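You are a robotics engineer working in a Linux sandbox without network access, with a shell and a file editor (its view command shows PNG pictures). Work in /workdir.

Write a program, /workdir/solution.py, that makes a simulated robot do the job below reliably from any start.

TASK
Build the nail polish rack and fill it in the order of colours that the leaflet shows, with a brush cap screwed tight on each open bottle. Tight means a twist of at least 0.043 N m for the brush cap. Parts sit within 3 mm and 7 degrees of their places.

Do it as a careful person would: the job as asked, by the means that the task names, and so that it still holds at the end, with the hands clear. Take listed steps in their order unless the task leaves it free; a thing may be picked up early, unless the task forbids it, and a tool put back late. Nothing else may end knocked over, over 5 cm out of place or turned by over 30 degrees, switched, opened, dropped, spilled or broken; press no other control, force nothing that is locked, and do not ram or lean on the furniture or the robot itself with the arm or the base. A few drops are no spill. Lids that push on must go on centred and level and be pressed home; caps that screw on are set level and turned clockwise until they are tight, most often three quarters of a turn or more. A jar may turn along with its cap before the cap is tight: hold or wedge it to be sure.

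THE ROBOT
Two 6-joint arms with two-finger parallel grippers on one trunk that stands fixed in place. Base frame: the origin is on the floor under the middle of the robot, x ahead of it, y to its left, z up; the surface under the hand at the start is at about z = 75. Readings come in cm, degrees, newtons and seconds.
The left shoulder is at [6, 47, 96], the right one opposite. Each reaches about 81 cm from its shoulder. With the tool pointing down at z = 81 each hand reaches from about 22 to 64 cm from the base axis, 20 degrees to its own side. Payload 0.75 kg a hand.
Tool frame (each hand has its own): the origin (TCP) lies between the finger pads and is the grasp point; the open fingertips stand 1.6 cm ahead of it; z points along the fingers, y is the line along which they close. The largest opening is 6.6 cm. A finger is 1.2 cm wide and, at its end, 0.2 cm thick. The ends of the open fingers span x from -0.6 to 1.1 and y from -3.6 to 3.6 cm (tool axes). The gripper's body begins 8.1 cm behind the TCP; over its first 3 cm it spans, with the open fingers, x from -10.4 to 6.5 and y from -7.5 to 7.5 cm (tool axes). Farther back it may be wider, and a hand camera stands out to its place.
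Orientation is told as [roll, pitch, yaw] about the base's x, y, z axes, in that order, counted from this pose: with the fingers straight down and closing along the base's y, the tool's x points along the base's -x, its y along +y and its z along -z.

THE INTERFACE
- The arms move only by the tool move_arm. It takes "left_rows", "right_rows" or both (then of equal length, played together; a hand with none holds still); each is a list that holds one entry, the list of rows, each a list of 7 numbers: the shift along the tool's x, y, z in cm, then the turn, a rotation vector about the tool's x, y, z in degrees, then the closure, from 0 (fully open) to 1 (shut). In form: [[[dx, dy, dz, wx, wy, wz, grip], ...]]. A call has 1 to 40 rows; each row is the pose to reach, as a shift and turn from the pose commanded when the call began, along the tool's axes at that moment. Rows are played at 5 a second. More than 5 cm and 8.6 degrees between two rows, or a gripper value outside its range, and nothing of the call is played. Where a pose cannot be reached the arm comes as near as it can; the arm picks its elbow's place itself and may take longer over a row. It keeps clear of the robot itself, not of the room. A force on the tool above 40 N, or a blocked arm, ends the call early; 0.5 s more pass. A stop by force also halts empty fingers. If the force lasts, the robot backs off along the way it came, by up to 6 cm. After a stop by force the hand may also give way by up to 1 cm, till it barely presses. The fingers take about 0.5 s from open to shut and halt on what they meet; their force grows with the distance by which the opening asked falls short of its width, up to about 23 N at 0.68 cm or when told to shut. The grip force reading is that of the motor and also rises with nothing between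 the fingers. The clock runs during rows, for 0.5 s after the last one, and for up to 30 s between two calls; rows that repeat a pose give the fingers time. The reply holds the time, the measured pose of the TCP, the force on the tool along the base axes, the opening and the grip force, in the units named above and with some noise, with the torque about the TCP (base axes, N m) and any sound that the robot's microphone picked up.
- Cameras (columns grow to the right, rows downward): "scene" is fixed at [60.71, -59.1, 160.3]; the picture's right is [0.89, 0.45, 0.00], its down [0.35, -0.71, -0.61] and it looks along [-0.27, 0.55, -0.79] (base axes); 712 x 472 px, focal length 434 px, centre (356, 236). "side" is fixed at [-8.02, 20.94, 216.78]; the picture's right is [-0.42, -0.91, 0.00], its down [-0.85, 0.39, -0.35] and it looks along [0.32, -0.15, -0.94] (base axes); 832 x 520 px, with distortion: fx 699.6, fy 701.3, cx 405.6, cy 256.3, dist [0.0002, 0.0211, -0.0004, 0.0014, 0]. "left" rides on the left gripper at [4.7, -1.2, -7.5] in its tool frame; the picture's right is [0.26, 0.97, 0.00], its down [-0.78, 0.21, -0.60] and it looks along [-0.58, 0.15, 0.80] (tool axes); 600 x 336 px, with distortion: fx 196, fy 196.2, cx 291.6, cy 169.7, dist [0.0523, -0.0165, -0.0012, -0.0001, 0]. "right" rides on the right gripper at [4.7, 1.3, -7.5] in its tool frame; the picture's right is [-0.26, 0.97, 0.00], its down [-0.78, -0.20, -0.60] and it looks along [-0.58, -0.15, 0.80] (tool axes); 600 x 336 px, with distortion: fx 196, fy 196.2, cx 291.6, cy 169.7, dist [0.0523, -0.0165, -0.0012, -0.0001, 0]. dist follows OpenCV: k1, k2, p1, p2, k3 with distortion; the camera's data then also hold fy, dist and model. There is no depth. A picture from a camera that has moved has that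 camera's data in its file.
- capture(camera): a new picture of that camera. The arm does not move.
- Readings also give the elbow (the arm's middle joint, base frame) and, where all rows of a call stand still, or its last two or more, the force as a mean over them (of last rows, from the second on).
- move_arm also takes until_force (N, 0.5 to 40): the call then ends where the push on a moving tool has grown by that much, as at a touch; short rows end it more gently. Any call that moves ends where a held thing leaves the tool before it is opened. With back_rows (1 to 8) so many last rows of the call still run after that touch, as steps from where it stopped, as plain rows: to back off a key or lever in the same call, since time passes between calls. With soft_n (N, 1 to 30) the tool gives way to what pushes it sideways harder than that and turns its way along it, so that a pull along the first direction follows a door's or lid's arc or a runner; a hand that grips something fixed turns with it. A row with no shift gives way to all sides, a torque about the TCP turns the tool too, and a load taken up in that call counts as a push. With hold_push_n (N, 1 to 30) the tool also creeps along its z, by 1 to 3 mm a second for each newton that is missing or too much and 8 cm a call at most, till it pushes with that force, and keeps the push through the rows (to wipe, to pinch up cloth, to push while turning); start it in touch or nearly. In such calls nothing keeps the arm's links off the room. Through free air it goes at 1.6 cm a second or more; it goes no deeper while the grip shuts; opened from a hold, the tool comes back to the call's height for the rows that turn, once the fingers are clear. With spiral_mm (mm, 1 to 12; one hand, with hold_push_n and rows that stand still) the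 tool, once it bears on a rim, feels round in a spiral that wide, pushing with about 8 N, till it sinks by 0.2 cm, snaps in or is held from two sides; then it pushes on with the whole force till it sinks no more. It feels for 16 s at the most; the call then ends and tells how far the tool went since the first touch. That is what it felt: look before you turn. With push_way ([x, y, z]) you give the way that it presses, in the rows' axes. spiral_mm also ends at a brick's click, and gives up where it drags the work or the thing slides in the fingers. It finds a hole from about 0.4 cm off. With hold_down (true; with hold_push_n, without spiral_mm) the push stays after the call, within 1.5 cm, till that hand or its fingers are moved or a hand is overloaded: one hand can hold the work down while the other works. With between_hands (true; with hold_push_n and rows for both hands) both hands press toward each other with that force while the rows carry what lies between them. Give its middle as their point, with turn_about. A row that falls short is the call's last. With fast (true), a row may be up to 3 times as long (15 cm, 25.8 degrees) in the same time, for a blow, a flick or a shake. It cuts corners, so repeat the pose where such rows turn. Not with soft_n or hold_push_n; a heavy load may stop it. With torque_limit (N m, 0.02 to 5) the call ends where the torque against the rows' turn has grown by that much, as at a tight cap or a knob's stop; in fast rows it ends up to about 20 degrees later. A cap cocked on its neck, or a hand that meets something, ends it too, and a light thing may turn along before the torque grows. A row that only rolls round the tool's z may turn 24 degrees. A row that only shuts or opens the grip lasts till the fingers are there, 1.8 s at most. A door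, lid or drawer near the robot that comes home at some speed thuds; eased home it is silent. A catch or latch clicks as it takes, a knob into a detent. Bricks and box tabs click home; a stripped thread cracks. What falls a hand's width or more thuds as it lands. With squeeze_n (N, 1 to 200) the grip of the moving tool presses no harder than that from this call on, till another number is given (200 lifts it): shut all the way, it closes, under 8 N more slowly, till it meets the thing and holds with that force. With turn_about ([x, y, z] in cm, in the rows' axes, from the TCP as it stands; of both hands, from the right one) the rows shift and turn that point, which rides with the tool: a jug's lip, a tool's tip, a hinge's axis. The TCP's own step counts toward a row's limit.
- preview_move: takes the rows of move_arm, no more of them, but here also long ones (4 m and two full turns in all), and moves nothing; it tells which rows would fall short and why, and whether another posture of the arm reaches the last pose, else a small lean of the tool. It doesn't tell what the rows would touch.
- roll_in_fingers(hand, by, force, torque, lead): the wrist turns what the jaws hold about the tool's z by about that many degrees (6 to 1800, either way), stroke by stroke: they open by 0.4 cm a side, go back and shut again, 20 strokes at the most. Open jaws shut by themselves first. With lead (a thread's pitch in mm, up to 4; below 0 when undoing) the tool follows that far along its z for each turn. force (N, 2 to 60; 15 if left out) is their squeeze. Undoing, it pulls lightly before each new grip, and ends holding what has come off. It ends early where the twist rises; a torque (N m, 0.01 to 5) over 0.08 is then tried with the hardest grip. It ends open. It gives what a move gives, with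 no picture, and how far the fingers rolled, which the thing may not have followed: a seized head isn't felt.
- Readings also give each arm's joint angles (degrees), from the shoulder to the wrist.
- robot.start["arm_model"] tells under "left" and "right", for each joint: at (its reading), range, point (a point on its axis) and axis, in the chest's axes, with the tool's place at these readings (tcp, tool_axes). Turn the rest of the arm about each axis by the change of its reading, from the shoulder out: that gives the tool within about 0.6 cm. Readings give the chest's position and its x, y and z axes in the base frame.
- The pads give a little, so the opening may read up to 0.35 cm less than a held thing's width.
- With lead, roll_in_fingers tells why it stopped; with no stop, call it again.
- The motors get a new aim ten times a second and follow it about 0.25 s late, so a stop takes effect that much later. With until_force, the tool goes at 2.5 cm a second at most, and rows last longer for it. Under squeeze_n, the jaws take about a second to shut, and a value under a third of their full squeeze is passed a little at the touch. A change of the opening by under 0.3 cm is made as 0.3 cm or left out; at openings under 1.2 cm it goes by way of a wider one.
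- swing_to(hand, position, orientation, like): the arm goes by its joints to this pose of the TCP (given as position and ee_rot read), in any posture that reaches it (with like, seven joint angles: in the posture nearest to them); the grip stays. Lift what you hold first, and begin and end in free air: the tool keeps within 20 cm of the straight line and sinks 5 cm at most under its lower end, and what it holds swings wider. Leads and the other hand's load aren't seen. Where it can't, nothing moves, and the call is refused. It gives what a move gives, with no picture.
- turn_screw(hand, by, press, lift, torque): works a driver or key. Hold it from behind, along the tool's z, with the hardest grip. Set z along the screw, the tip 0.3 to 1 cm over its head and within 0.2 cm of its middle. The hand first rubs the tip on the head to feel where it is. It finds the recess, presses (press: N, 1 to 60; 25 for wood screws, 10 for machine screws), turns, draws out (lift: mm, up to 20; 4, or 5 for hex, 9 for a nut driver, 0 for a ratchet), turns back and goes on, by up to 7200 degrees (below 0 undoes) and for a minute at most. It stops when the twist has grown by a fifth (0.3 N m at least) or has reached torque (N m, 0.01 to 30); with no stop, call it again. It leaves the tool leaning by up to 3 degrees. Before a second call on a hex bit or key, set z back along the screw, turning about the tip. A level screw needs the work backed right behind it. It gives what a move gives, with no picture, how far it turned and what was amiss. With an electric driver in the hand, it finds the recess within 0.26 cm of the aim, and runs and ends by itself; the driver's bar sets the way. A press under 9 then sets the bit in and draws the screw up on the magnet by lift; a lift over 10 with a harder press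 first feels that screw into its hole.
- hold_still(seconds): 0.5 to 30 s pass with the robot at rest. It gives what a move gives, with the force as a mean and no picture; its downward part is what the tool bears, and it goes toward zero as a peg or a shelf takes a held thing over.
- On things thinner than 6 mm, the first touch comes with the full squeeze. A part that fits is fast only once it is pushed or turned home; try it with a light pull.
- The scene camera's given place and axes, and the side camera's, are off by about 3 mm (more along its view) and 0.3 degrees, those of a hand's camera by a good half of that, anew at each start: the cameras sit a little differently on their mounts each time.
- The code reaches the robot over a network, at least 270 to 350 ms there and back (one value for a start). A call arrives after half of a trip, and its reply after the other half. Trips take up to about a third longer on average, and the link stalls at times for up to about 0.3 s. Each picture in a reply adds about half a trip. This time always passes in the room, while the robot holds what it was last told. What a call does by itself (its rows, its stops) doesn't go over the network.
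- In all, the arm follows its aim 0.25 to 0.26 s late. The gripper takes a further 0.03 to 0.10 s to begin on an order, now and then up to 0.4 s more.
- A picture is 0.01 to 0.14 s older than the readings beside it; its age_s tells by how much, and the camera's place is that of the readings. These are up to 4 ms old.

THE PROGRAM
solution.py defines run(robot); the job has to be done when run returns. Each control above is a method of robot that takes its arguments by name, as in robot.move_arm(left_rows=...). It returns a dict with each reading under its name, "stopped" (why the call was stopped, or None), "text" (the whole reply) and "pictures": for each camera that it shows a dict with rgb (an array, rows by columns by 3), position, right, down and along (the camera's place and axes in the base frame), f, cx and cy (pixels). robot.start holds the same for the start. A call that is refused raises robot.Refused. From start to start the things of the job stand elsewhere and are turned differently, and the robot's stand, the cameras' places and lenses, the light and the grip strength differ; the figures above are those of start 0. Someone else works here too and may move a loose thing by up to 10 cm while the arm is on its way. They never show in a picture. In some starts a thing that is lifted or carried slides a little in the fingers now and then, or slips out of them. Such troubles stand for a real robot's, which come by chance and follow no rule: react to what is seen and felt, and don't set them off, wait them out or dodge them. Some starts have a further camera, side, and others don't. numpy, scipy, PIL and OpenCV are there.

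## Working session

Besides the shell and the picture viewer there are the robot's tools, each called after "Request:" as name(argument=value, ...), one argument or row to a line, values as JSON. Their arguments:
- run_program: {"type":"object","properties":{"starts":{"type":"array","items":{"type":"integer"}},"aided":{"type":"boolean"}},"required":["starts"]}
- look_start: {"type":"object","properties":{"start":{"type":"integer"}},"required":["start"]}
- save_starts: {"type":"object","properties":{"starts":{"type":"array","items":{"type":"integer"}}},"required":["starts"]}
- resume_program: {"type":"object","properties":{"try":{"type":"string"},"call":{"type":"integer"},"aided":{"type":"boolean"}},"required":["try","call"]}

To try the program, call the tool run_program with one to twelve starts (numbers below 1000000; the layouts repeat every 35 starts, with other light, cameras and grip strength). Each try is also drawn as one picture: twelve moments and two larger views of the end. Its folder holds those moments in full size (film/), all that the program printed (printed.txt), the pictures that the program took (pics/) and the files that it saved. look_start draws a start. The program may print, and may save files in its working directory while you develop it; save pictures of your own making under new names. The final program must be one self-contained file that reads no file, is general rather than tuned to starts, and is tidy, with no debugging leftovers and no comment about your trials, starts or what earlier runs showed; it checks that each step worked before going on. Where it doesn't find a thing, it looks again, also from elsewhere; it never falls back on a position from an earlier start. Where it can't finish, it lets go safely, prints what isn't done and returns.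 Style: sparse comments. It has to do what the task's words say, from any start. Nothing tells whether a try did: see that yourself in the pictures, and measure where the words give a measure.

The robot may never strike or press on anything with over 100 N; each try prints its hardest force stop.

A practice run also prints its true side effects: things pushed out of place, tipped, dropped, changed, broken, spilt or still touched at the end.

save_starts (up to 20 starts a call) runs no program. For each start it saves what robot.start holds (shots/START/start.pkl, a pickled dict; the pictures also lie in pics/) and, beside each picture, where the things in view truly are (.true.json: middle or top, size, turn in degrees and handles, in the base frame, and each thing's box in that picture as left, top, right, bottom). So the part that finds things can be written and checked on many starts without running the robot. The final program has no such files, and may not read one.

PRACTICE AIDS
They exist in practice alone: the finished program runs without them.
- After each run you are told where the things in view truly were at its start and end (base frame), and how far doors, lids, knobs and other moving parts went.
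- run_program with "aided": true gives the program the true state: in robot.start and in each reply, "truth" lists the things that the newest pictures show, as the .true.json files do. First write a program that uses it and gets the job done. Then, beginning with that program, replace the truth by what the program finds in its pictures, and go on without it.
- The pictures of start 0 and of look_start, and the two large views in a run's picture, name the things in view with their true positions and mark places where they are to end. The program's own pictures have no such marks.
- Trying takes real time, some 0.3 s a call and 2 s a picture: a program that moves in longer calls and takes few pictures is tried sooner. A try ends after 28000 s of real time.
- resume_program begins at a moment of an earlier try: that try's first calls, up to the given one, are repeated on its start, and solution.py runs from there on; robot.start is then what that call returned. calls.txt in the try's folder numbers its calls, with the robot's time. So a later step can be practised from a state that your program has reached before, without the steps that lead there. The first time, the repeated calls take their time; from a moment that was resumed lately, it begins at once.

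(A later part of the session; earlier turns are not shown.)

```bash
cd /workdir; cat parts/n_job.py parts/m_screw.py | grep -v '#dbg$'
```

```text
# ---------------------------------------------------------------- the job

DOUBTFUL = 12


def straighten(cap):
    """A cap is round: roll its frame so that the grasps of a lying one lie level."""
    if cap.kind == 'cap' and abs(cap.T[2, 2]) < 0.8:
        cap.put(cap.T @ pose(rz(np.arctan2(-cap.T[2, 1], -cap.T[2, 0]) / RAD)), (0.15, 0.15, 0.1, 2, 2, 2))


def is_open(bottle):
    return bottle.shape is BOTTLE[False] or not bottle.tight


class Job:
    def __init__(self, robot):
        self.world = World(robot)
        self.order, self.shunned, self.lost = {}, [], []

    @property
    def base(self):
        return self.world.all('base')[0]

    def persist(self, step, *args, tries=6):
        """Do a step; after a mishap, free the hands, find what is lost and try again. Gives None if it cannot be done."""
        met = []
        for _ in range(tries):
            try:
                self.recover()
                return step(*args)
            except Failed as trouble:
                if str(trouble) not in met:
                    print(f'Trouble: {trouble}.')
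                met.append(str(trouble))
                if isinstance(trouble, Lost) and trouble.thing not in self.lost:
                    self.lost.append(trouble.thing)
                if met[-3:] == met[-1:] * 3:
                    break
        return None

    def recover(self):
        for arm in self.world.arms.values():
            if arm.held:
                self.empty(arm)
            elif arm.grip == 1:
                arm.release(min(arm.width + 1, OPEN))
        while self.lost:
            find_again(self.world, self.lost[0])
            self.count_caps(self.lost.pop(0))

    def count_caps(self, near):
        """There is a loose cap for each bare neck."""
        world, caps = self.world, self.world.all('cap')
        spare = len(caps) - sum(bottle.shape is BOTTLE[False] for bottle in world.all('bottle'))
        for cap in [cap for cap in caps if cap.missing][:max(spare, 0)]:
            world.forget(cap)
            self.lost = [thing for thing in self.lost if thing is not cap]
        if spare < 0:
            self.lost.append(world.expect('cap', CAP, near.last_seen if near.missing else near.middle))

    def empty(self, arm):
        """Draw what a hand holds straight up, and set it down at a free spot."""
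        world = self.world
        if joint_room(arm.solve(shift(0, 0, 4) @ arm.T)) > -3:
            arm.line(shift(0, 0, 4) @ arm.T, 0.5)
        for hanging in (False, True):
            places = [p for group in rest_places(world, arm.held, hanging=hanging) for p in group if p.holder not in self.lost]
            legs = [leg for leg in ends_for_held(world, arm, places) if leg.cost < np.inf]
            if legs:
                return Setter(world, min(legs, key=lambda leg: leg.cost + hanging * apply(leg.end.T, leg.end.goal.lead)[2])).run()
        raise Failed(f'there is no room to set the {arm.held} down')

    def carry(self, thing, leg):
        self.shunned.append((leg.arm, leg.start.tools[leg.k]))
        if leg.start.grasps.rough:
            fetch(self.world, thing, leg)
        else:
            take(self.world, thing, leg)
            (Capper if thing.kind == 'cap' and leg.end.goal.final else Setter)(self.world, leg).run()
            self.shunned.clear()

    def set_aside(self, things):
        """Move the first of these things that can be moved to a free spot."""
        for planner, thing in itertools.product((plan, plan_fetch), things):
            straighten(thing)
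            leg = planner(self.world, thing, shunned=self.shunned)
            if leg.arm:
                return self.carry(thing, leg)
        raise Lost(things[-1], 'cannot be taken')

    def neighbours(self, thing, point):
        far = {t: np.linalg.norm(apply(t.T, t.shape.skin) - point, axis=1).min() for t in self.world.loose()}
        return sorted((t for t in far if far[t] < 13 and t is not thing), key=far.get)

    def make_way(self, thing, places):
        """Move what keeps the hand from a thing or from its place; or else the thing itself, into the open."""
        near = self.neighbours(thing, thing.middle) + self.neighbours(thing, places[0].T[:3, 3])
        for ignoring in [[t] for t in near[:4]] + [near] * (len(near) > 1):
            if plan(self.world, thing, places, self.shunned, ignoring=ignoring).total < DOUBTFUL:
                return self.set_aside(ignoring)
        leg = plan_fetch(self.world, thing, self.shunned)
        if leg.arm:
            return self.carry(thing, leg)
        return self.set_aside(near + [thing])

    def bring(self, things, places, attempt):
        """Make the next move that brings one of these things to one of these places."""
        loose = [t for t in things if t in self.world.loose()]
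        if not loose:
            raise Lost(next(t for t in things if not t.place), 'is missing')
        for thing in loose:
            straighten(thing)
        legs = {t: plan(self.world, t, places, self.shunned, True) for t in loose}
        if min(leg.total for leg in legs.values()) > EXTRA_LEG + 1.5:
            legs = {t: plan(self.world, t, places, self.shunned) for t in loose}
        thing = min(loose, key=lambda t: legs[t].total)
        if legs[thing].arm:
            self.carry(thing, legs[thing])
        else:
            self.make_way(loose[attempt % len(loose)], places)

    def fill(self, things, places):
        """The one of these things that sits at one of these places; if none does, one is put there."""
        for attempt in range(9):
            for thing, place in itertools.product(things, places):
                if thing.place and thing.place.holder is place.holder and norm((thing.place.T - place.T)[:3, 3]) < 1:
                    return thing
                if not thing.place and place.holds(thing):
                    thing.hand_over(place.holder)
                    thing.place = place
                    return thing
            self.bring(things, places, attempt)
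        raise Failed(f'no way was found to put the {things[0]} in its place')

    def place_base(self):
        """Drag the base to where both hands can work on it."""
        world, stuck = self.world, []
        for _ in range(10):
            site = choose_site(world, self.base, self.order, stuck)
            if site is None:
                break
            way, arm, grasp, blocking = site
            world.kept_free = [(T, BASE.solids + (0, 0, 0, 2, 2, 0, 0)) for T in way]
            if not blocking:
                drag(world, self.base, arm, grasp, way[-1])
            elif any(planner(world, thing).arm for planner in (plan, plan_fetch) for thing in blocking):
                self.set_aside(blocking)
            else:
                stuck += blocking
        world.kept_free = []

    def set_sides(self):
        if not any(thing.holder is self.base for thing in self.world.things):
            self.place_base()
        slots = [side_places(self.base, x) for x in both(SLOT_X)]
        slots.sort(key=lambda places: -norm(places[0].T[:3, 3] - SHOULDER['left']))
        return [self.fill(self.world.all('side'), places) for places in slots]

    def set_tiers(self):
        """Front to back, as the fingers need the room behind each tier."""
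        return {row: self.fill(self.world.all('tier'), tier_places(self.base, row)) for row in (-1, 0, 1)}

    def set_bottle(self, bottle):
        row, column = self.order[bottle.colour]
        return self.fill([bottle], bottle_places(self.set_tiers()[row], row, column))

    def set_cap(self, bottle):
        for attempt in range(9):
            if bottle.shape is BOTTLE[True]:
                return
            self.count_caps(bottle)
            self.bring(self.world.all('cap'), cap_places(bottle), attempt)
        raise Failed(f'no way was found to put a cap on the {bottle}')

    def close(self, bottle):
        bottle.tight = False
        self.set_bottle(bottle)
        try:
            self.set_cap(bottle)
            screw(self.world, bottle)
        except Failed:
            self.lost.insert(0, bottle)
            raise
        bottle.tight = True

    def set_bottles(self):
        """From the back row to the front."""
        def rank(bottle):
            row, column = self.order[bottle.colour]
            pocket = apply(self.base.T, pocket_pose(row, column)[:3, 3])
            return -row, bottle.shape is BOTTLE[True], -norm(pocket - SHOULDER['right'])

        for bottle in sorted(self.world.all('bottle'), key=rank):
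            if not bottle.place:
                self.persist(self.set_bottle, bottle)

    def build(self):
        """The leaflet's steps: the sides, the tiers, the bottles, the caps."""
        if not (self.persist(self.set_sides, tries=10) and self.persist(self.set_tiers, tries=10)):
            return
        self.set_bottles()
        self.persist(self.inspect, tries=2)
        self.set_bottles()
        for bottle in sorted(self.world.all('bottle'), key=lambda b: self.order[b.colour][0]):
            if bottle.place and is_open(bottle):
                self.persist(self.close, bottle)
        self.persist(self.inspect, tries=2)

    def inspect(self):
        """Look over the bottles in the rack from several sides."""
        world, bottles, views = self.world, [b for b in self.world.all('bottle') if b.place], []
        arm = world.nearest_first(self.base.at)[0]
        world.open_up(arm)
        world.park(arm.other)
        for bottle in bottles[::4]:
            if world.turn_to(arm, bottle, views):
                views += world.look(arm)
        for bottle in bottles:
            bottle.doubt((0.05, 0.05, 0.1, 1, 1, 1))
            seated = confirm(world, bottle, views, (0.3, 0.3, 0.6, 8, 8, 8)) is not False and bottle.place.holds(bottle)
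            if not seated or is_covered(world, bottle, views) == (bottle.shape is BOTTLE[False]):
                self.lost.append(bottle)
        self.recover()

    def undone(self):
        if not self.order:
            return ['nothing has been built']
        things = self.world.things
        return ([f'the {t} is not in its place' for t in things if t.kind in ('side', 'tier', 'bottle') and not t.place]
                + [f'the {t} has no tight cap' for t in things if is_open(t) and not t.missing])

    def withdraw(self):
        for arm in self.world.arms.values():
            self.world.park(arm)
        return True

    def lay_down(self):
        """The last resort: lower what is still held till it touches, and let go."""
        for arm in self.world.arms.values():
            if arm.held:
                hull = apply(arm.held.T, arm.held.shape.skin)
                arm.line(shift(0, 0, (ground(self.world, hull) - hull[:, 2]).max()) @ arm.T, 0.4, until_force=8)
                let_go(arm, None, min(arm.width + 1.5, OPEN))
        self.withdraw()

    def do(self):
        self.order = survey(self.world)
        for _ in range(3):
            self.build()
            if not self.undone():
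                break
        self.persist(self.withdraw)


def run(robot):
    job = Job(robot)
    try:
        job.do()
    except Exception as trouble:
        print(f'Stopped: {trouble}.')
    with contextlib.suppress(Failed):
        job.lay_down()
    print(f'Not done: {"; ".join(job.undone())}.' if job.undone() else 'The rack is built and filled, and all caps are tight.')


# ---------------------------------------------------------------- screwing a cap on

PITCH, CAP_WIDTH, GRIP_HEIGHT, HOVER = 0.33, 1.65, CAP_SEAT + 1.55, 3.6
ROLL_LIMIT, LEAST_TURN, NEARLY_HOME, THREAD, MOST_TURN = 146, 300, 630, 740, 1500
SCREW_SQUEEZE, TIGHT, BINDING = 19, 0.06, 0.09
LOWERING = np.array([0, 1, 0, 0, 0, 0])


class Twister:
    """A hand that stands straight over a bottle and rolls about the bottle's axis, feeling the twist step by step."""

    def __init__(self, world, bottle):
        self.world, self.bottle = world, bottle
        self.arm = world.nearest_first(bottle.at)[0]
        self.idle, self.felt = [], [0.0]

    def joints(self, roll, away=(0, 0, 0)):
        """Joint angles with the wrist on the bottle's axis, at a roll, and the fingertips round the cap."""
        at = apply(self.bottle.T, (0, 0, NECK_TOP))
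        at[2] = self.bottle.place.T[2, 3] + GRIP_HEIGHT
        tips, yaw = pose(ry(-PAD_X / (HAND + TIP) / RAD)) @ shift(-PAD_X, 0, -TIP), 0
        for _ in range(3):
            q = self.arm.solve(pose(rz(yaw) @ FINGERS_DOWN, at + away) @ tips)
            if q is None:
                raise Failed(f'the hand does not reach over the {self.bottle}')
            yaw += wrap(q[5] - roll)
        return q

    def tool(self, roll, height=0.0):
        return self.arm.pose_of(self.joints(roll, height * UP))

    def opening(self, roll):
        solids = self.world.obstacles(without=[self.bottle])
        return next((width for width in (4.2, 3.4) if clearance(solids, self.tool(roll), width) > 0.1), 2.8)

    def feel_friction(self):
        for roll in range(10, 60, 10):
            self.arm.sweep([self.joints(roll - ROLL_LIMIT, HOVER * UP)])
            self.idle.append(self.arm.torque)

    def grip(self, roll):
        """True if the cap is between the fingers."""
        arm = self.arm
        arm.sweep([self.joints(roll, HOVER * UP)])
        if abs(arm.width - self.opening(roll)) > 0.3:
            arm.open_to(self.opening(roll))
        self.world.track(self.bottle, self.world.look(arm), 0.1)
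        arm.line(self.tool(roll, 1.4), 0.5)
        if arm.miss(self.tool(roll, 1.4))[2] > 0.8:
            return False
        arm.trim(self.tool(roll, 1.4), 0.1, weights=(1, 1, 0.15))
        arm.line(self.tool(roll), 0.35)
        return arm.shut_on(CAP_WIDTH, SCREW_SQUEEZE)

    @property
    def enough(self):
        """Before the thread has run out, it takes more twist to tell a stop from the wrist's friction."""
        return TIGHT if self.bottle.turned > THREAD else BINDING

    def is_tight(self):
        """The fewer readings speak for it, the higher they have to be."""
        return any(sum(self.felt[-count:]) > self.enough * np.sqrt(8 * count) for count in range(2, 9))

    def stride(self):
        if max(self.felt[-2:]) > 0.8 * (TIGHT if self.bottle.turned > NEARLY_HOME else BINDING):
            return 8
        return 49 if self.bottle.turned < NEARLY_HOME else 18

    def roll(self, sense):
        """Roll while bearing down, so that the bottle stays in its pocket, till the cap is tight or the wrist is at its end."""
        arm = self.arm
        away, width = arm.miss(self.tool(arm.q[5]))[2] * UP, arm.width
        while sense * arm.q[5] < ROLL_LIMIT - 5 and arm.width > width - 0.15 and not self.is_tight():
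            start, by = arm.q[5], sense * min(self.stride(), ROLL_LIMIT - sense * arm.q[5])
            turns = np.linspace(0, by, int(abs(by) / 7.5) + 2)[1:]
            path = [self.joints(start + turned, away - PITCH * turned / 360 * UP) for turned in turns]
            if arm.follow(path, False, arm.bearing(arm.T[:3, 3], 2), LOWERING)['stopped']:
                return
            away = away - PITCH * by / 360 * UP - 0.4 * arm.miss(self.tool(arm.q[5])) * (1, 1, 0)
            away[:2] = np.clip(away[:2], -0.3, 0.3)
            self.bottle.turned = max(self.bottle.turned + by, 0)
            if sense > 0:
                self.felt.append(arm.torque - np.median(self.idle))
                self.idle += [arm.torque] * bool(self.felt[-1] < TIGHT)

    def stroke(self, sense):
        arm = self.arm
        if self.grip(-sense * ROLL_LIMIT):
            self.roll(sense)
        held = abs(arm.width - CAP_WIDTH) < 0.45
        arm.release(min(self.opening(arm.q[5]), 3.4))
        arm.line(self.tool(arm.q[5], HOVER), 0.7)
        if not held:
            raise Lost(self.bottle, 'has no cap where the fingers feel for it')

    def tighten(self):
        """Turn the cap stroke by stroke till it resists with more than the twist that is asked for."""
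        bottle, least = self.bottle, NEARLY_HOME
        for _ in range(9):
            self.stroke(1)
            if self.is_tight() and bottle.turned > least:
                return
            if self.is_tight():
                # A cap that binds this early may be cocked.
                self.felt, least = [0.0], LEAST_TURN
                self.stroke(-1)
            elif bottle.turned > MOST_TURN:
                break
        raise Failed(f'the cap on the {bottle} does not tighten')


def screw(world, bottle):
    hand = Twister(world, bottle)
    world.park(hand.arm.other)
    world.go(hand.arm, hand.joints(-ROLL_LIMIT, HOVER * UP))
    hand.feel_friction()
    hand.tighten()
    print(f'The cap on the {bottle} holds {np.mean(hand.felt[-3:]):.2f} N m after {bottle.turned:.0f} degrees.')
```

```bash
cd /workdir; cat parts/j_handle.py parts/l_site.py | grep -v '#dbg$'; cat build.py
```

```text
# ---------------------------------------------------------------- taking things and putting them down

PECKS = 0.15 * np.array([(0, 0), (0, 0), (1, 0), (-1, 0), (0, 1), (0, -1)])


def confirm(world, thing, views, spread):
    """Look for a thing where it should be, then around there. Answers as World.track does."""
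    found = world.track(thing, views)
    if found is False:
        before = world.known.P.copy()
        thing.doubt(spread)
        found = bool(world.track(thing, views, 0.08))
        if not found:
            world.known.P[:] = before
    return found


def check_on(world, thing, arms, spread=(0.6, 0.6, 0.2, 3, 3, 12)):
    """New pictures that have to show a thing, unless it is out of sight."""
    views = world.look(*arms, but=thing)
    if confirm(world, thing, views, spread) is False:
        raise Lost(thing)
    return views


def descend(world, arm, thing, grasp, width, opening):
    """Go down by sight till the thing is between the fingers. Gives the tool's miss in its own axes."""
    def tool(height):
        return backed(thing.T @ grasp, height)

    world.park(arm.other)
    arm.open_to(opening)
    world.go(arm, tool(5.5))
    was = thing.T
    for height, step in ((2.0, 0.8), (0, 0.5)):
        thing.doubt((0.05, 0.05, 0.02, 0.3, 0.3, 1))
        check_on(world, thing, [arm])
        if max(np.divide(gap(was @ grasp, thing.T @ grasp), (1.0, 12))) > 1:
            raise Lost(thing, 'has moved')
        if height and norm(arm.miss(tool(5.5))) > 0.5:
            arm.line(tool(5.0))
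        if not height and opening - width < 1:
            arm.trim(tool(2.0), 0.12, tries=3)
            arm.trim(tool(1.2), 0.07, tries=5)
        arm.line(tool(height), step)
    arm.trim(tool(0), 0.14, tries=3)
    return untwist(inv(arm.T) @ thing.T @ grasp)


def give_up_grasp(arm, thing, opening):
    arm.release(opening)
    arm.line(backed(arm.T, 5))
    thing.doubt((0.2, 0.2, 0.03, 0.1, 0.1, 2))
    raise Lost(thing, 'is not between the fingers')


def pinch(world, arm, thing, grasp, width, opening):
    miss = descend(world, arm, thing, grasp, width, opening)
    if norm(miss[:3]) > 0.6 or not arm.shut_on(width):
        give_up_grasp(arm, thing, opening)
    return miss


def take(world, thing, leg):
    arm, grasps, k = leg.arm, leg.start.grasps, leg.k
    miss = pinch(world, arm, thing, grasps.T[k], grasps.width[k], leg.start.opening(k)[1])
    thing.put(twist(miss * (1, 0, 1, 0, 1, 0)) @ inv(grasps.T[k]), (0.12, 0.03, 0.12, 1.2, 2.5, 4 if grasps.round[k] else 1.2), arm)
    arm.held, thing.place, thing.mirages = thing, None, []
    arm.line(shift(0, 0, 1.6) @ arm.T, 0.5)
    arm.line(backed(arm.T, 2.5))
    check_hold(world, arm, world.look(arm))


def fetch(world, thing, leg):
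    """Move a thing into the open with a light, rough grasp. How it comes to lie there has to be seen."""
    arm, grasps, k = leg.arm, leg.start.grasps, leg.k
    opening = leg.start.opening(k)[1]
    descend(world, arm, thing, grasps.T[k], grasps.width[k], opening)
    arm.shut_on(grasps.width[k], 10)
    if arm.width < 0.1:
        give_up_grasp(arm, thing, opening)
    thing.hand_over(arm)
    arm.held, arm.held_width = thing, 0.6 * (arm.width > 0.6)
    tool = leg.end.goal.T @ inv(thing.local)
    arm.line(backed(arm.T, 4), 0.5)
    world.go(arm, backed(tool, 3), 0.6)
    arm.line(shift(0, 0, 0.1) @ tool, 0.4)
    let_go(arm, None, min(max(opening, arm.width + 2), OPEN))
    if not seek(world, thing, 6):
        raise Lost(thing)


def check_hold(world, arm, views):
    """See how the hand holds its thing now."""
    arm.held.doubt((0.03, 0.005, 0.03, 0.1, 0.6, 0.1))
    return confirm(world, arm.held, views, (0.4, 0.02, 0.4, 1, 10, 1))


def let_go(arm, holder, opening):
    thing, arm.held = arm.held, None
    thing.hand_over(holder)
    arm.release(opening)
    arm.line(backed(arm.T, 5), 0.6)
    thing.doubt((0.1, 0.1, 0.1, 1.5, 1.5, 1))


class Setter:
    """A hand that sets its thing into a place by sight and by touch, watched by the other hand where it is tight."""

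    def __init__(self, world, leg):
        self.world, self.leg, self.place = world, leg, leg.end.goal
        self.arm, self.thing, self.eyes = leg.arm, leg.arm.held, [leg.arm]
        self.top, self.lead = max(self.place.mouths, default=0), self.place.lead

    def tool(self, height, aside=(0, 0)):
        return shift(aside[0], aside[1], height) @ self.place.T @ inv(self.thing.local)

    def offset(self):
        return self.place.offset(self.thing, self.lead)

    def call_other(self, views=None):
        called = self.world.turn_to(self.arm.other, self.thing, [eye.view for eye in self.eyes] if views is None else views)
        if called:
            self.eyes = [self.arm, self.arm.other]
        return called

    def observe(self, tries=1):
        """Look at the thing and its place, from so many sides at the most. True if the thing showed."""
        world, holder = self.world, self.place.holder
        for attempt in range(tries if self.place.mouths else 1):
            if attempt and not self.call_other():
                break
            if self.thing.kind == 'side' and holder.kind == 'base':
                views = check_on(world, holder, self.eyes, (0.6, 0.6, 0, 0, 0, 4))
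            else:
                views = world.look(*self.eyes)
            if check_hold(world, self.arm, views):
                return True
        return False

    def prepare(self, attempt):
        """Make sure where the thing and its place are, before they meet."""
        if self.place.mouths and (len(self.eyes) == 1 and (self.thing.kind != 'bottle' or attempt) or attempt == 2):
            self.call_other()
        return self.observe(3) or not self.place.mouths

    def check_room(self):
        """A thing that has slid in the fingers calls for another pose of the hand."""
        if max(np.divide(gap(inv(self.thing.local), self.leg.end.grasps.T[self.leg.k]), (0.5, 8))) > 1:
            self.leg = ends_for_held(self.world, self.arm, [self.place])[0]
            if self.leg.cost == np.inf:
                raise Failed(f'the {self.thing} has slid in the fingers')

    def press(self, to, aside, force, sway=0.0):
        before = self.offset()[2]
        self.arm.press(self.tool(to, aside), apply(self.thing.T, self.lead), force, sway, sway * self.place.twirl)
        return before - self.offset()[2]

    def is_past(self, mouth):
        return self.offset()[2] < mouth - min(0.4, mouth / 2)

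    def peck(self, mouth, aside):
        self.arm.trim(self.tool(mouth + 0.3, aside), 0.08, apply(self.thing.local, self.lead), weights=(1, 1, 0.3))
        self.press(mouth - 0.5, aside, 0, self.place.sway)
        return self.is_past(mouth)

    def enter(self, mouth, aside):
        """Lead the thing past one rim. True if it went in."""
        self.arm.line(self.tool(mouth + 0.3, aside), 0.4)
        self.peck(mouth, aside)
        for force in (1.5, 2.5):
            if not self.is_past(mouth):
                self.press(self.offset()[2] - 0.2, aside, force, 0.2)
        return self.is_past(mouth)

    def sink(self):
        tight = bool(self.place.mouths)
        force = 1.0 * tight
        while self.offset()[2] > 0.05 and force < (6 if tight else 3):
            sway = 0.15 * (tight and force > 1 and self.offset()[2] > 0.2)
            if self.press(max(self.offset()[2] - 0.4, -0.15), self.offset(), force, sway) < 0.1:
                force += 2
        self.arm.line(self.arm.T, free=False)

    def is_in(self):
        """A bottle drops the last bit by itself."""
        if self.place.mouths:
            return self.place.holds(self.thing, 0.3 * (self.thing.kind == 'bottle'))
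        return self.offset()[2] < self.place.slack

    def run(self):
        world, arm, thing, place = self.world, self.arm, self.thing, self.place
        self.check_room()
        world.go(arm, self.tool(self.top + 3))
        self.observe()
        for attempt, aside in enumerate(PECKS[:4 if thing.kind == 'bottle' else None] @ place.T[:2, :2].T):
            self.check_room()
            arm.line(self.tool(self.top + 0.9), 0.5)
            if not self.prepare(attempt):
                raise Failed(f'the {thing} cannot be made out in the fingers')
            if all(self.enter(mouth, aside) for mouth in place.mouths):
                self.sink()
            thing.doubt((0.05, 0.01, 0.05, 0.5, 2, 0.5))
            self.observe(3)
            if self.is_in():
                return self.finish()
            arm.line(self.tool(self.top + 0.5, self.offset()), 0.3)
        arm.line(self.tool(self.top + 3))
        raise Lost(place.holder, f'does not take the {thing}') if place.final else Failed(f'the {thing} does not come to rest')

    def finish(self):
        thing, place = self.thing, self.place
        let_go(self.arm, place.holder, self.leg.end.opening(self.leg.k)[1])
        thing.place = place if place.final else None
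        if confirm(self.world, thing, self.world.look(*self.eyes, but=thing), (0.6, 0.6, 0.3, 5, 5, 12)) is False:
            raise Lost(thing)
        if place.final and not place.holds(thing):
            raise Lost(thing, 'does not sit right')


class Capper(Setter):
    """A hand that leads a cap's brush into a bottle, and then the cap over the neck."""

    def observe(self, tries=1):
        views = self.world.look(*self.eyes)
        self.world.track(self.place.holder, views)
        return check_hold(self.world, self.arm, views)

    def prepare(self, attempt):
        """The hand's own camera sees the cap end on, so the other one has to see the brush from two sides."""
        world, bottle, views, found, sightings = self.world, self.place.holder, [], [], 0
        self.lead = self.place.lead
        self.thing.doubt((0.12, 0.01, 0.12, 0.5, 6, 0.5))
        while len(views) < 4 and sightings < 2 and self.call_other(views):
            views += world.look(self.arm.other)
            found.append(world.track(bottle, views[-1:]))
            if found[-1] is False and found.count(False) > 1:
                found[-1] = confirm(world, bottle, views, (0.3, 0.3, 0.2, 4, 4, 4))
            sightings += bool(world.track(self.thing, views[-1:]) and found[-1])
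        if found.count(False) > 2 and not any(found):
            raise Lost(bottle)
        if is_covered(world, bottle, views):
            raise Lost(bottle, 'shows no bare neck')
        return sightings > 0 or self.observe()

    def enter(self, mouth, aside):
        if mouth == self.top:
            return super().enter(mouth, aside)
        self.lead = self.place.lead + (self.top - mouth) * UP
        for height in (mouth + 0.8, mouth + 0.3):
            self.arm.line(self.tool(height, aside), 0.4)
            # A brush that is beside the neck stops on the bottle's shoulder.
            if self.offset()[2] > height + 0.38:
                return False
        self.observe()
        return norm(self.place.offset(self.thing)[:2]) < 0.6 and any(self.peck(mouth, aside + 0.8 * more) for more in PECKS)

    def finish(self):
        world, bottle = self.world, self.place.holder
        let_go(self.arm, bottle, self.leg.end.opening(self.leg.k)[1])
        world.forget(self.thing)
        bottle.shape, bottle.turned = BOTTLE[True], 0.0
        if is_covered(world, bottle, world.look(*self.eyes)) is False:
            raise Lost(bottle, 'has not kept its cap')


# ---------------------------------------------------------------- where to build

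STRIP, STRIP_OPENING = 1.47, 1.95
BASE_GRASPS = pinches(BASE, *[((x, y, BASE_TOP), 0.75, STRIP, (0, 180), tilts(30), 0.05 * abs(y))
                              for x in both(10 - STRIP / 2) for y in (-2.2, 1.2, 4.6)])


def site_cost(sites, order, open_colours):
    """How hard it is for the hands to reach all places of a rack that stands at each of these poses."""
    def effort(name, point, ways, most=44):
        leans = np.array([heading(a) * np.sin(t * RAD) + np.cos(t * RAD) * UP for a in ways for t in range(0, most + 1, 11)])
        wrists = (point + HAND * leans) @ sites[:, :3, :3].transpose(0, 2, 1) + sites[:, None, :3, 3]
        far = np.linalg.norm(wrists - SHOULDER[name], axis=2)
        return (2 * (1 - leans[:, 2] ** 2) + (np.maximum(far - 55.5, 0) / 2.4) ** 2 + 20 * (far > 59)).min(1)

    def either(first, second, *how):
        return np.minimum(effort(first, *how), effort(second, *how) + 3)

    cost = sum(either('left', 'right', np.array([x, ROW_Y + 0.6, 3.9]), (90, 270)) for x in both(SLOT_X))
    cost += sum(either('left', 'right', tier_pose(row)[:3, 3] + 1.3 * UP, (0, 180)) for row in (-1, 0, 1))
    for colour, (row, column) in order.items():
        floor = pocket_pose(row, column)[:3, 3]
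        cost += 0.6 * either('right', 'left', floor + 3 * UP, SQUARE if row == 1 else (0, 180, 270), 33)
        if colour in open_colours:
            cost += 2 * np.minimum(*(effort(name, floor + 6.7 * UP, [0], 0) for name in SHOULDER))
    return cost


def choose_site(world, base, order, stuck):
    """A better pose for the base with the hand and grasp that drag it there and the things in its way, or None."""
    turns = np.arange(-90, 91, 10)
    spots = patch((world.edge, world.middle[1]), (8, 24), (-7, 7), 1, base.at[2]).reshape(-1, 3)
    sites = np.array([base.T] + [flat(*p, yaw_of(base.T) + a) for p in spots for a in turns])
    effort = np.r_[-1, (0.05 * np.linalg.norm(spots - base.at, axis=1)[:, None] + np.abs(turns) / 60).ravel()]
    costs = site_cost(sites, order, [b.colour for b in world.all('bottle') if b.shape is BOTTLE[False]]) + effort
    overhang = world.edge + 0.5 - sites[:, 0, 3] + np.abs(sites[:, 0, :2]) @ BASE.solids[0, 3:5]
    costs += np.maximum(overhang, 0) ** 2 + np.maximum(31 - sites[:, 0, 3], 0) ** 2 / 4
    loose = [t for t in world.loose() if t not in stuck]
    fixed = Solids([(t.T, t.shape.solids) for t in world.things if t is not base and t not in loose] + [(pose(), ROOM[1:])])
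    outline = BASE.skin[BASE.skin[:, 2] < -0.7]
    least_room = min(fixed.distance(apply(base.T, outline)).min() - 0.2, 1.2)
    best = (costs[0], None)
    for cost, site in sorted(zip(costs[1:], sites[1:]), key=lambda c: c[0]):
        if cost >= best[0]:
            break
        way = [between(base.T, site, s) for s in np.linspace(0, 1, 7)]
        if fixed.distance(apply(site, outline)).min() < 1.2 or min(fixed.distance(apply(T, outline)).min() for T in way) < least_room:
            continue
        swept = Solids([(T, BASE.solids) for T in way])
        blocking = [t for t in loose if swept.distance(apply(t.T, t.shape.skin)).min() < 0.7]
        cost += 0.8 * len(blocking)
        if cost < best[0]:
            grasp = drag_grasp(world, world.obstacles(without=[base, *blocking]), way)
            if grasp and cost + grasp[0] < best[0]:
                best = (cost + grasp[0], (way, *grasp[1:], blocking))
    return best[1]


def drag_grasp(world, solids, way):
    """The cost, hand and grasp by which the strip beside a slot can be led along these poses, or None."""
    costs = BASE_GRASPS.cost + 2 * (1 - BASE_GRASPS.T[:, 2, 2] ** 2)
    for k, arm in itertools.product(np.argsort(costs), world.arms.values()):
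        tools, path = [T @ BASE_GRASPS.T[k] for T in way], []
        for T in [backed(tools[0], 5.5), *tools, backed(tools[-1], 5)]:
            path.append(arm.solve(T))
            if joint_room(path[-1]) < 3:
                break
        else:
            if np.abs(np.diff(path, axis=0)).max() < 45 and all(clearance(solids, T, STRIP_OPENING) > 0.2 for T in tools):
                return costs[k], arm, BASE_GRASPS.T[k]
    return None


def drag(world, base, arm, grasp, site):
    pinch(world, arm, base, grasp, STRIP, STRIP_OPENING)
    held, start = inv(base.T) @ arm.T, base.T
    far, turned = gap(start, site)
    shares = np.linspace(0, 1, int(far / 0.6 + turned / 3) + 3)[1:]
    path = [arm.solve(between(start, site, s) @ held) for s in shares]
    arm.follow([q for q in path if q is not None], False)
    arm.line(arm.T, free=False)
    reached = arm.T @ inv(held)
    arm.release(STRIP_OPENING)
    arm.line(backed(arm.T, 5), 0.6)
    base.put(flat(*reached[:2, 3], start[2, 3], yaw_of(reached)), (0.7, 0.7, 0.02, 0.03, 0.03, 5))
    world.open_up(arm)
    world.turn_to(arm, base)
    check_on(world, base, [arm], (1.5, 1.5, 0, 0, 0, 8))
import sys,glob
parts=sorted(glob.glob('/workdir/parts/[a-z]_*.py'))
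def source(extra=(),debug=True):
    s=''.join(open(p).read() for p in parts)
    if not debug: s=''.join(l for l in s.splitlines(True) if not l.rstrip().endswith('#dbg'))
    return s+''.join('\n\n'+open('/workdir/'+e).read() for e in extra)
if __name__=='__main__':
    open('/workdir/solution.py','w').write(source(sys.argv[1:],len(sys.argv)>1))
```

```bash
cd /workdir; python3 build.py; cp solution.py final_0335.py; rm -rf parts_057; cp -r parts parts_057; head -30 solution.py; grep -n -E "log\(|snap\(|open\(|#dbg" solution.py | grep -v "np.log\|is_open" ; grep -n "#" solution.py | grep -v -- "-----" ; df -h /workdir | tail -1
```

```text
"""Builds the nail polish rack, fills it as the leaflet shows and screws the brush caps on.

Lengths are in cm and angles in degrees. Poses are 4 x 4 matrices.
"""
import contextlib
import copy
import itertools

import cv2
import numpy as np
from scipy.ndimage import gaussian_filter
from scipy.optimize import linear_sum_assignment
from scipy.spatial.transform import Rotation

cv2.setNumThreads(1)

EX, EY, UP = np.eye(3)
RAD = np.pi / 180
FINGERS_DOWN = np.diag([-1.0, 1.0, -1.0])


class Failed(Exception):
    """A step did not work out."""


class Lost(Failed):
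    """A thing is not where it was thought to be."""

    def __init__(self, thing, how='is not where it was'):
        super().__init__(f'the {thing} {how}')
373:# Cross-sections of a finger: z, its two x limits, and how far its inner and outer face stand off the gap.
606:# Each colour as a share of the table's, and between which brightnesses it shows.
935:# Spreads of an arm's errors: its mount, its joints' zeros, their give under weight, and the tool on the wrist.
940:GIVE = np.array([1.33, 0.216, 0.252, 5.5, 1.55, 5.5])  # degrees for each N m
1419:            # Seen at a slant, the glass mirrors the table and loses its colour.
1424:            # A cap looks much the same end for end, but for its brush.
1744:            # The shadows in the rack look much like caps.
1937:        # A stretched arm is clumsy.
2368:            # A brush that is beside the neck stops on the bottle's shoulder.
2387:# A bottle with one edge of its foot in the pocket and the other on the rim.
2389:# Beyond the workplace stand other people's things.
2839:                # A cap that binds this early may be cocked.
/dev/vda        252G   22G   60G  27% /
```

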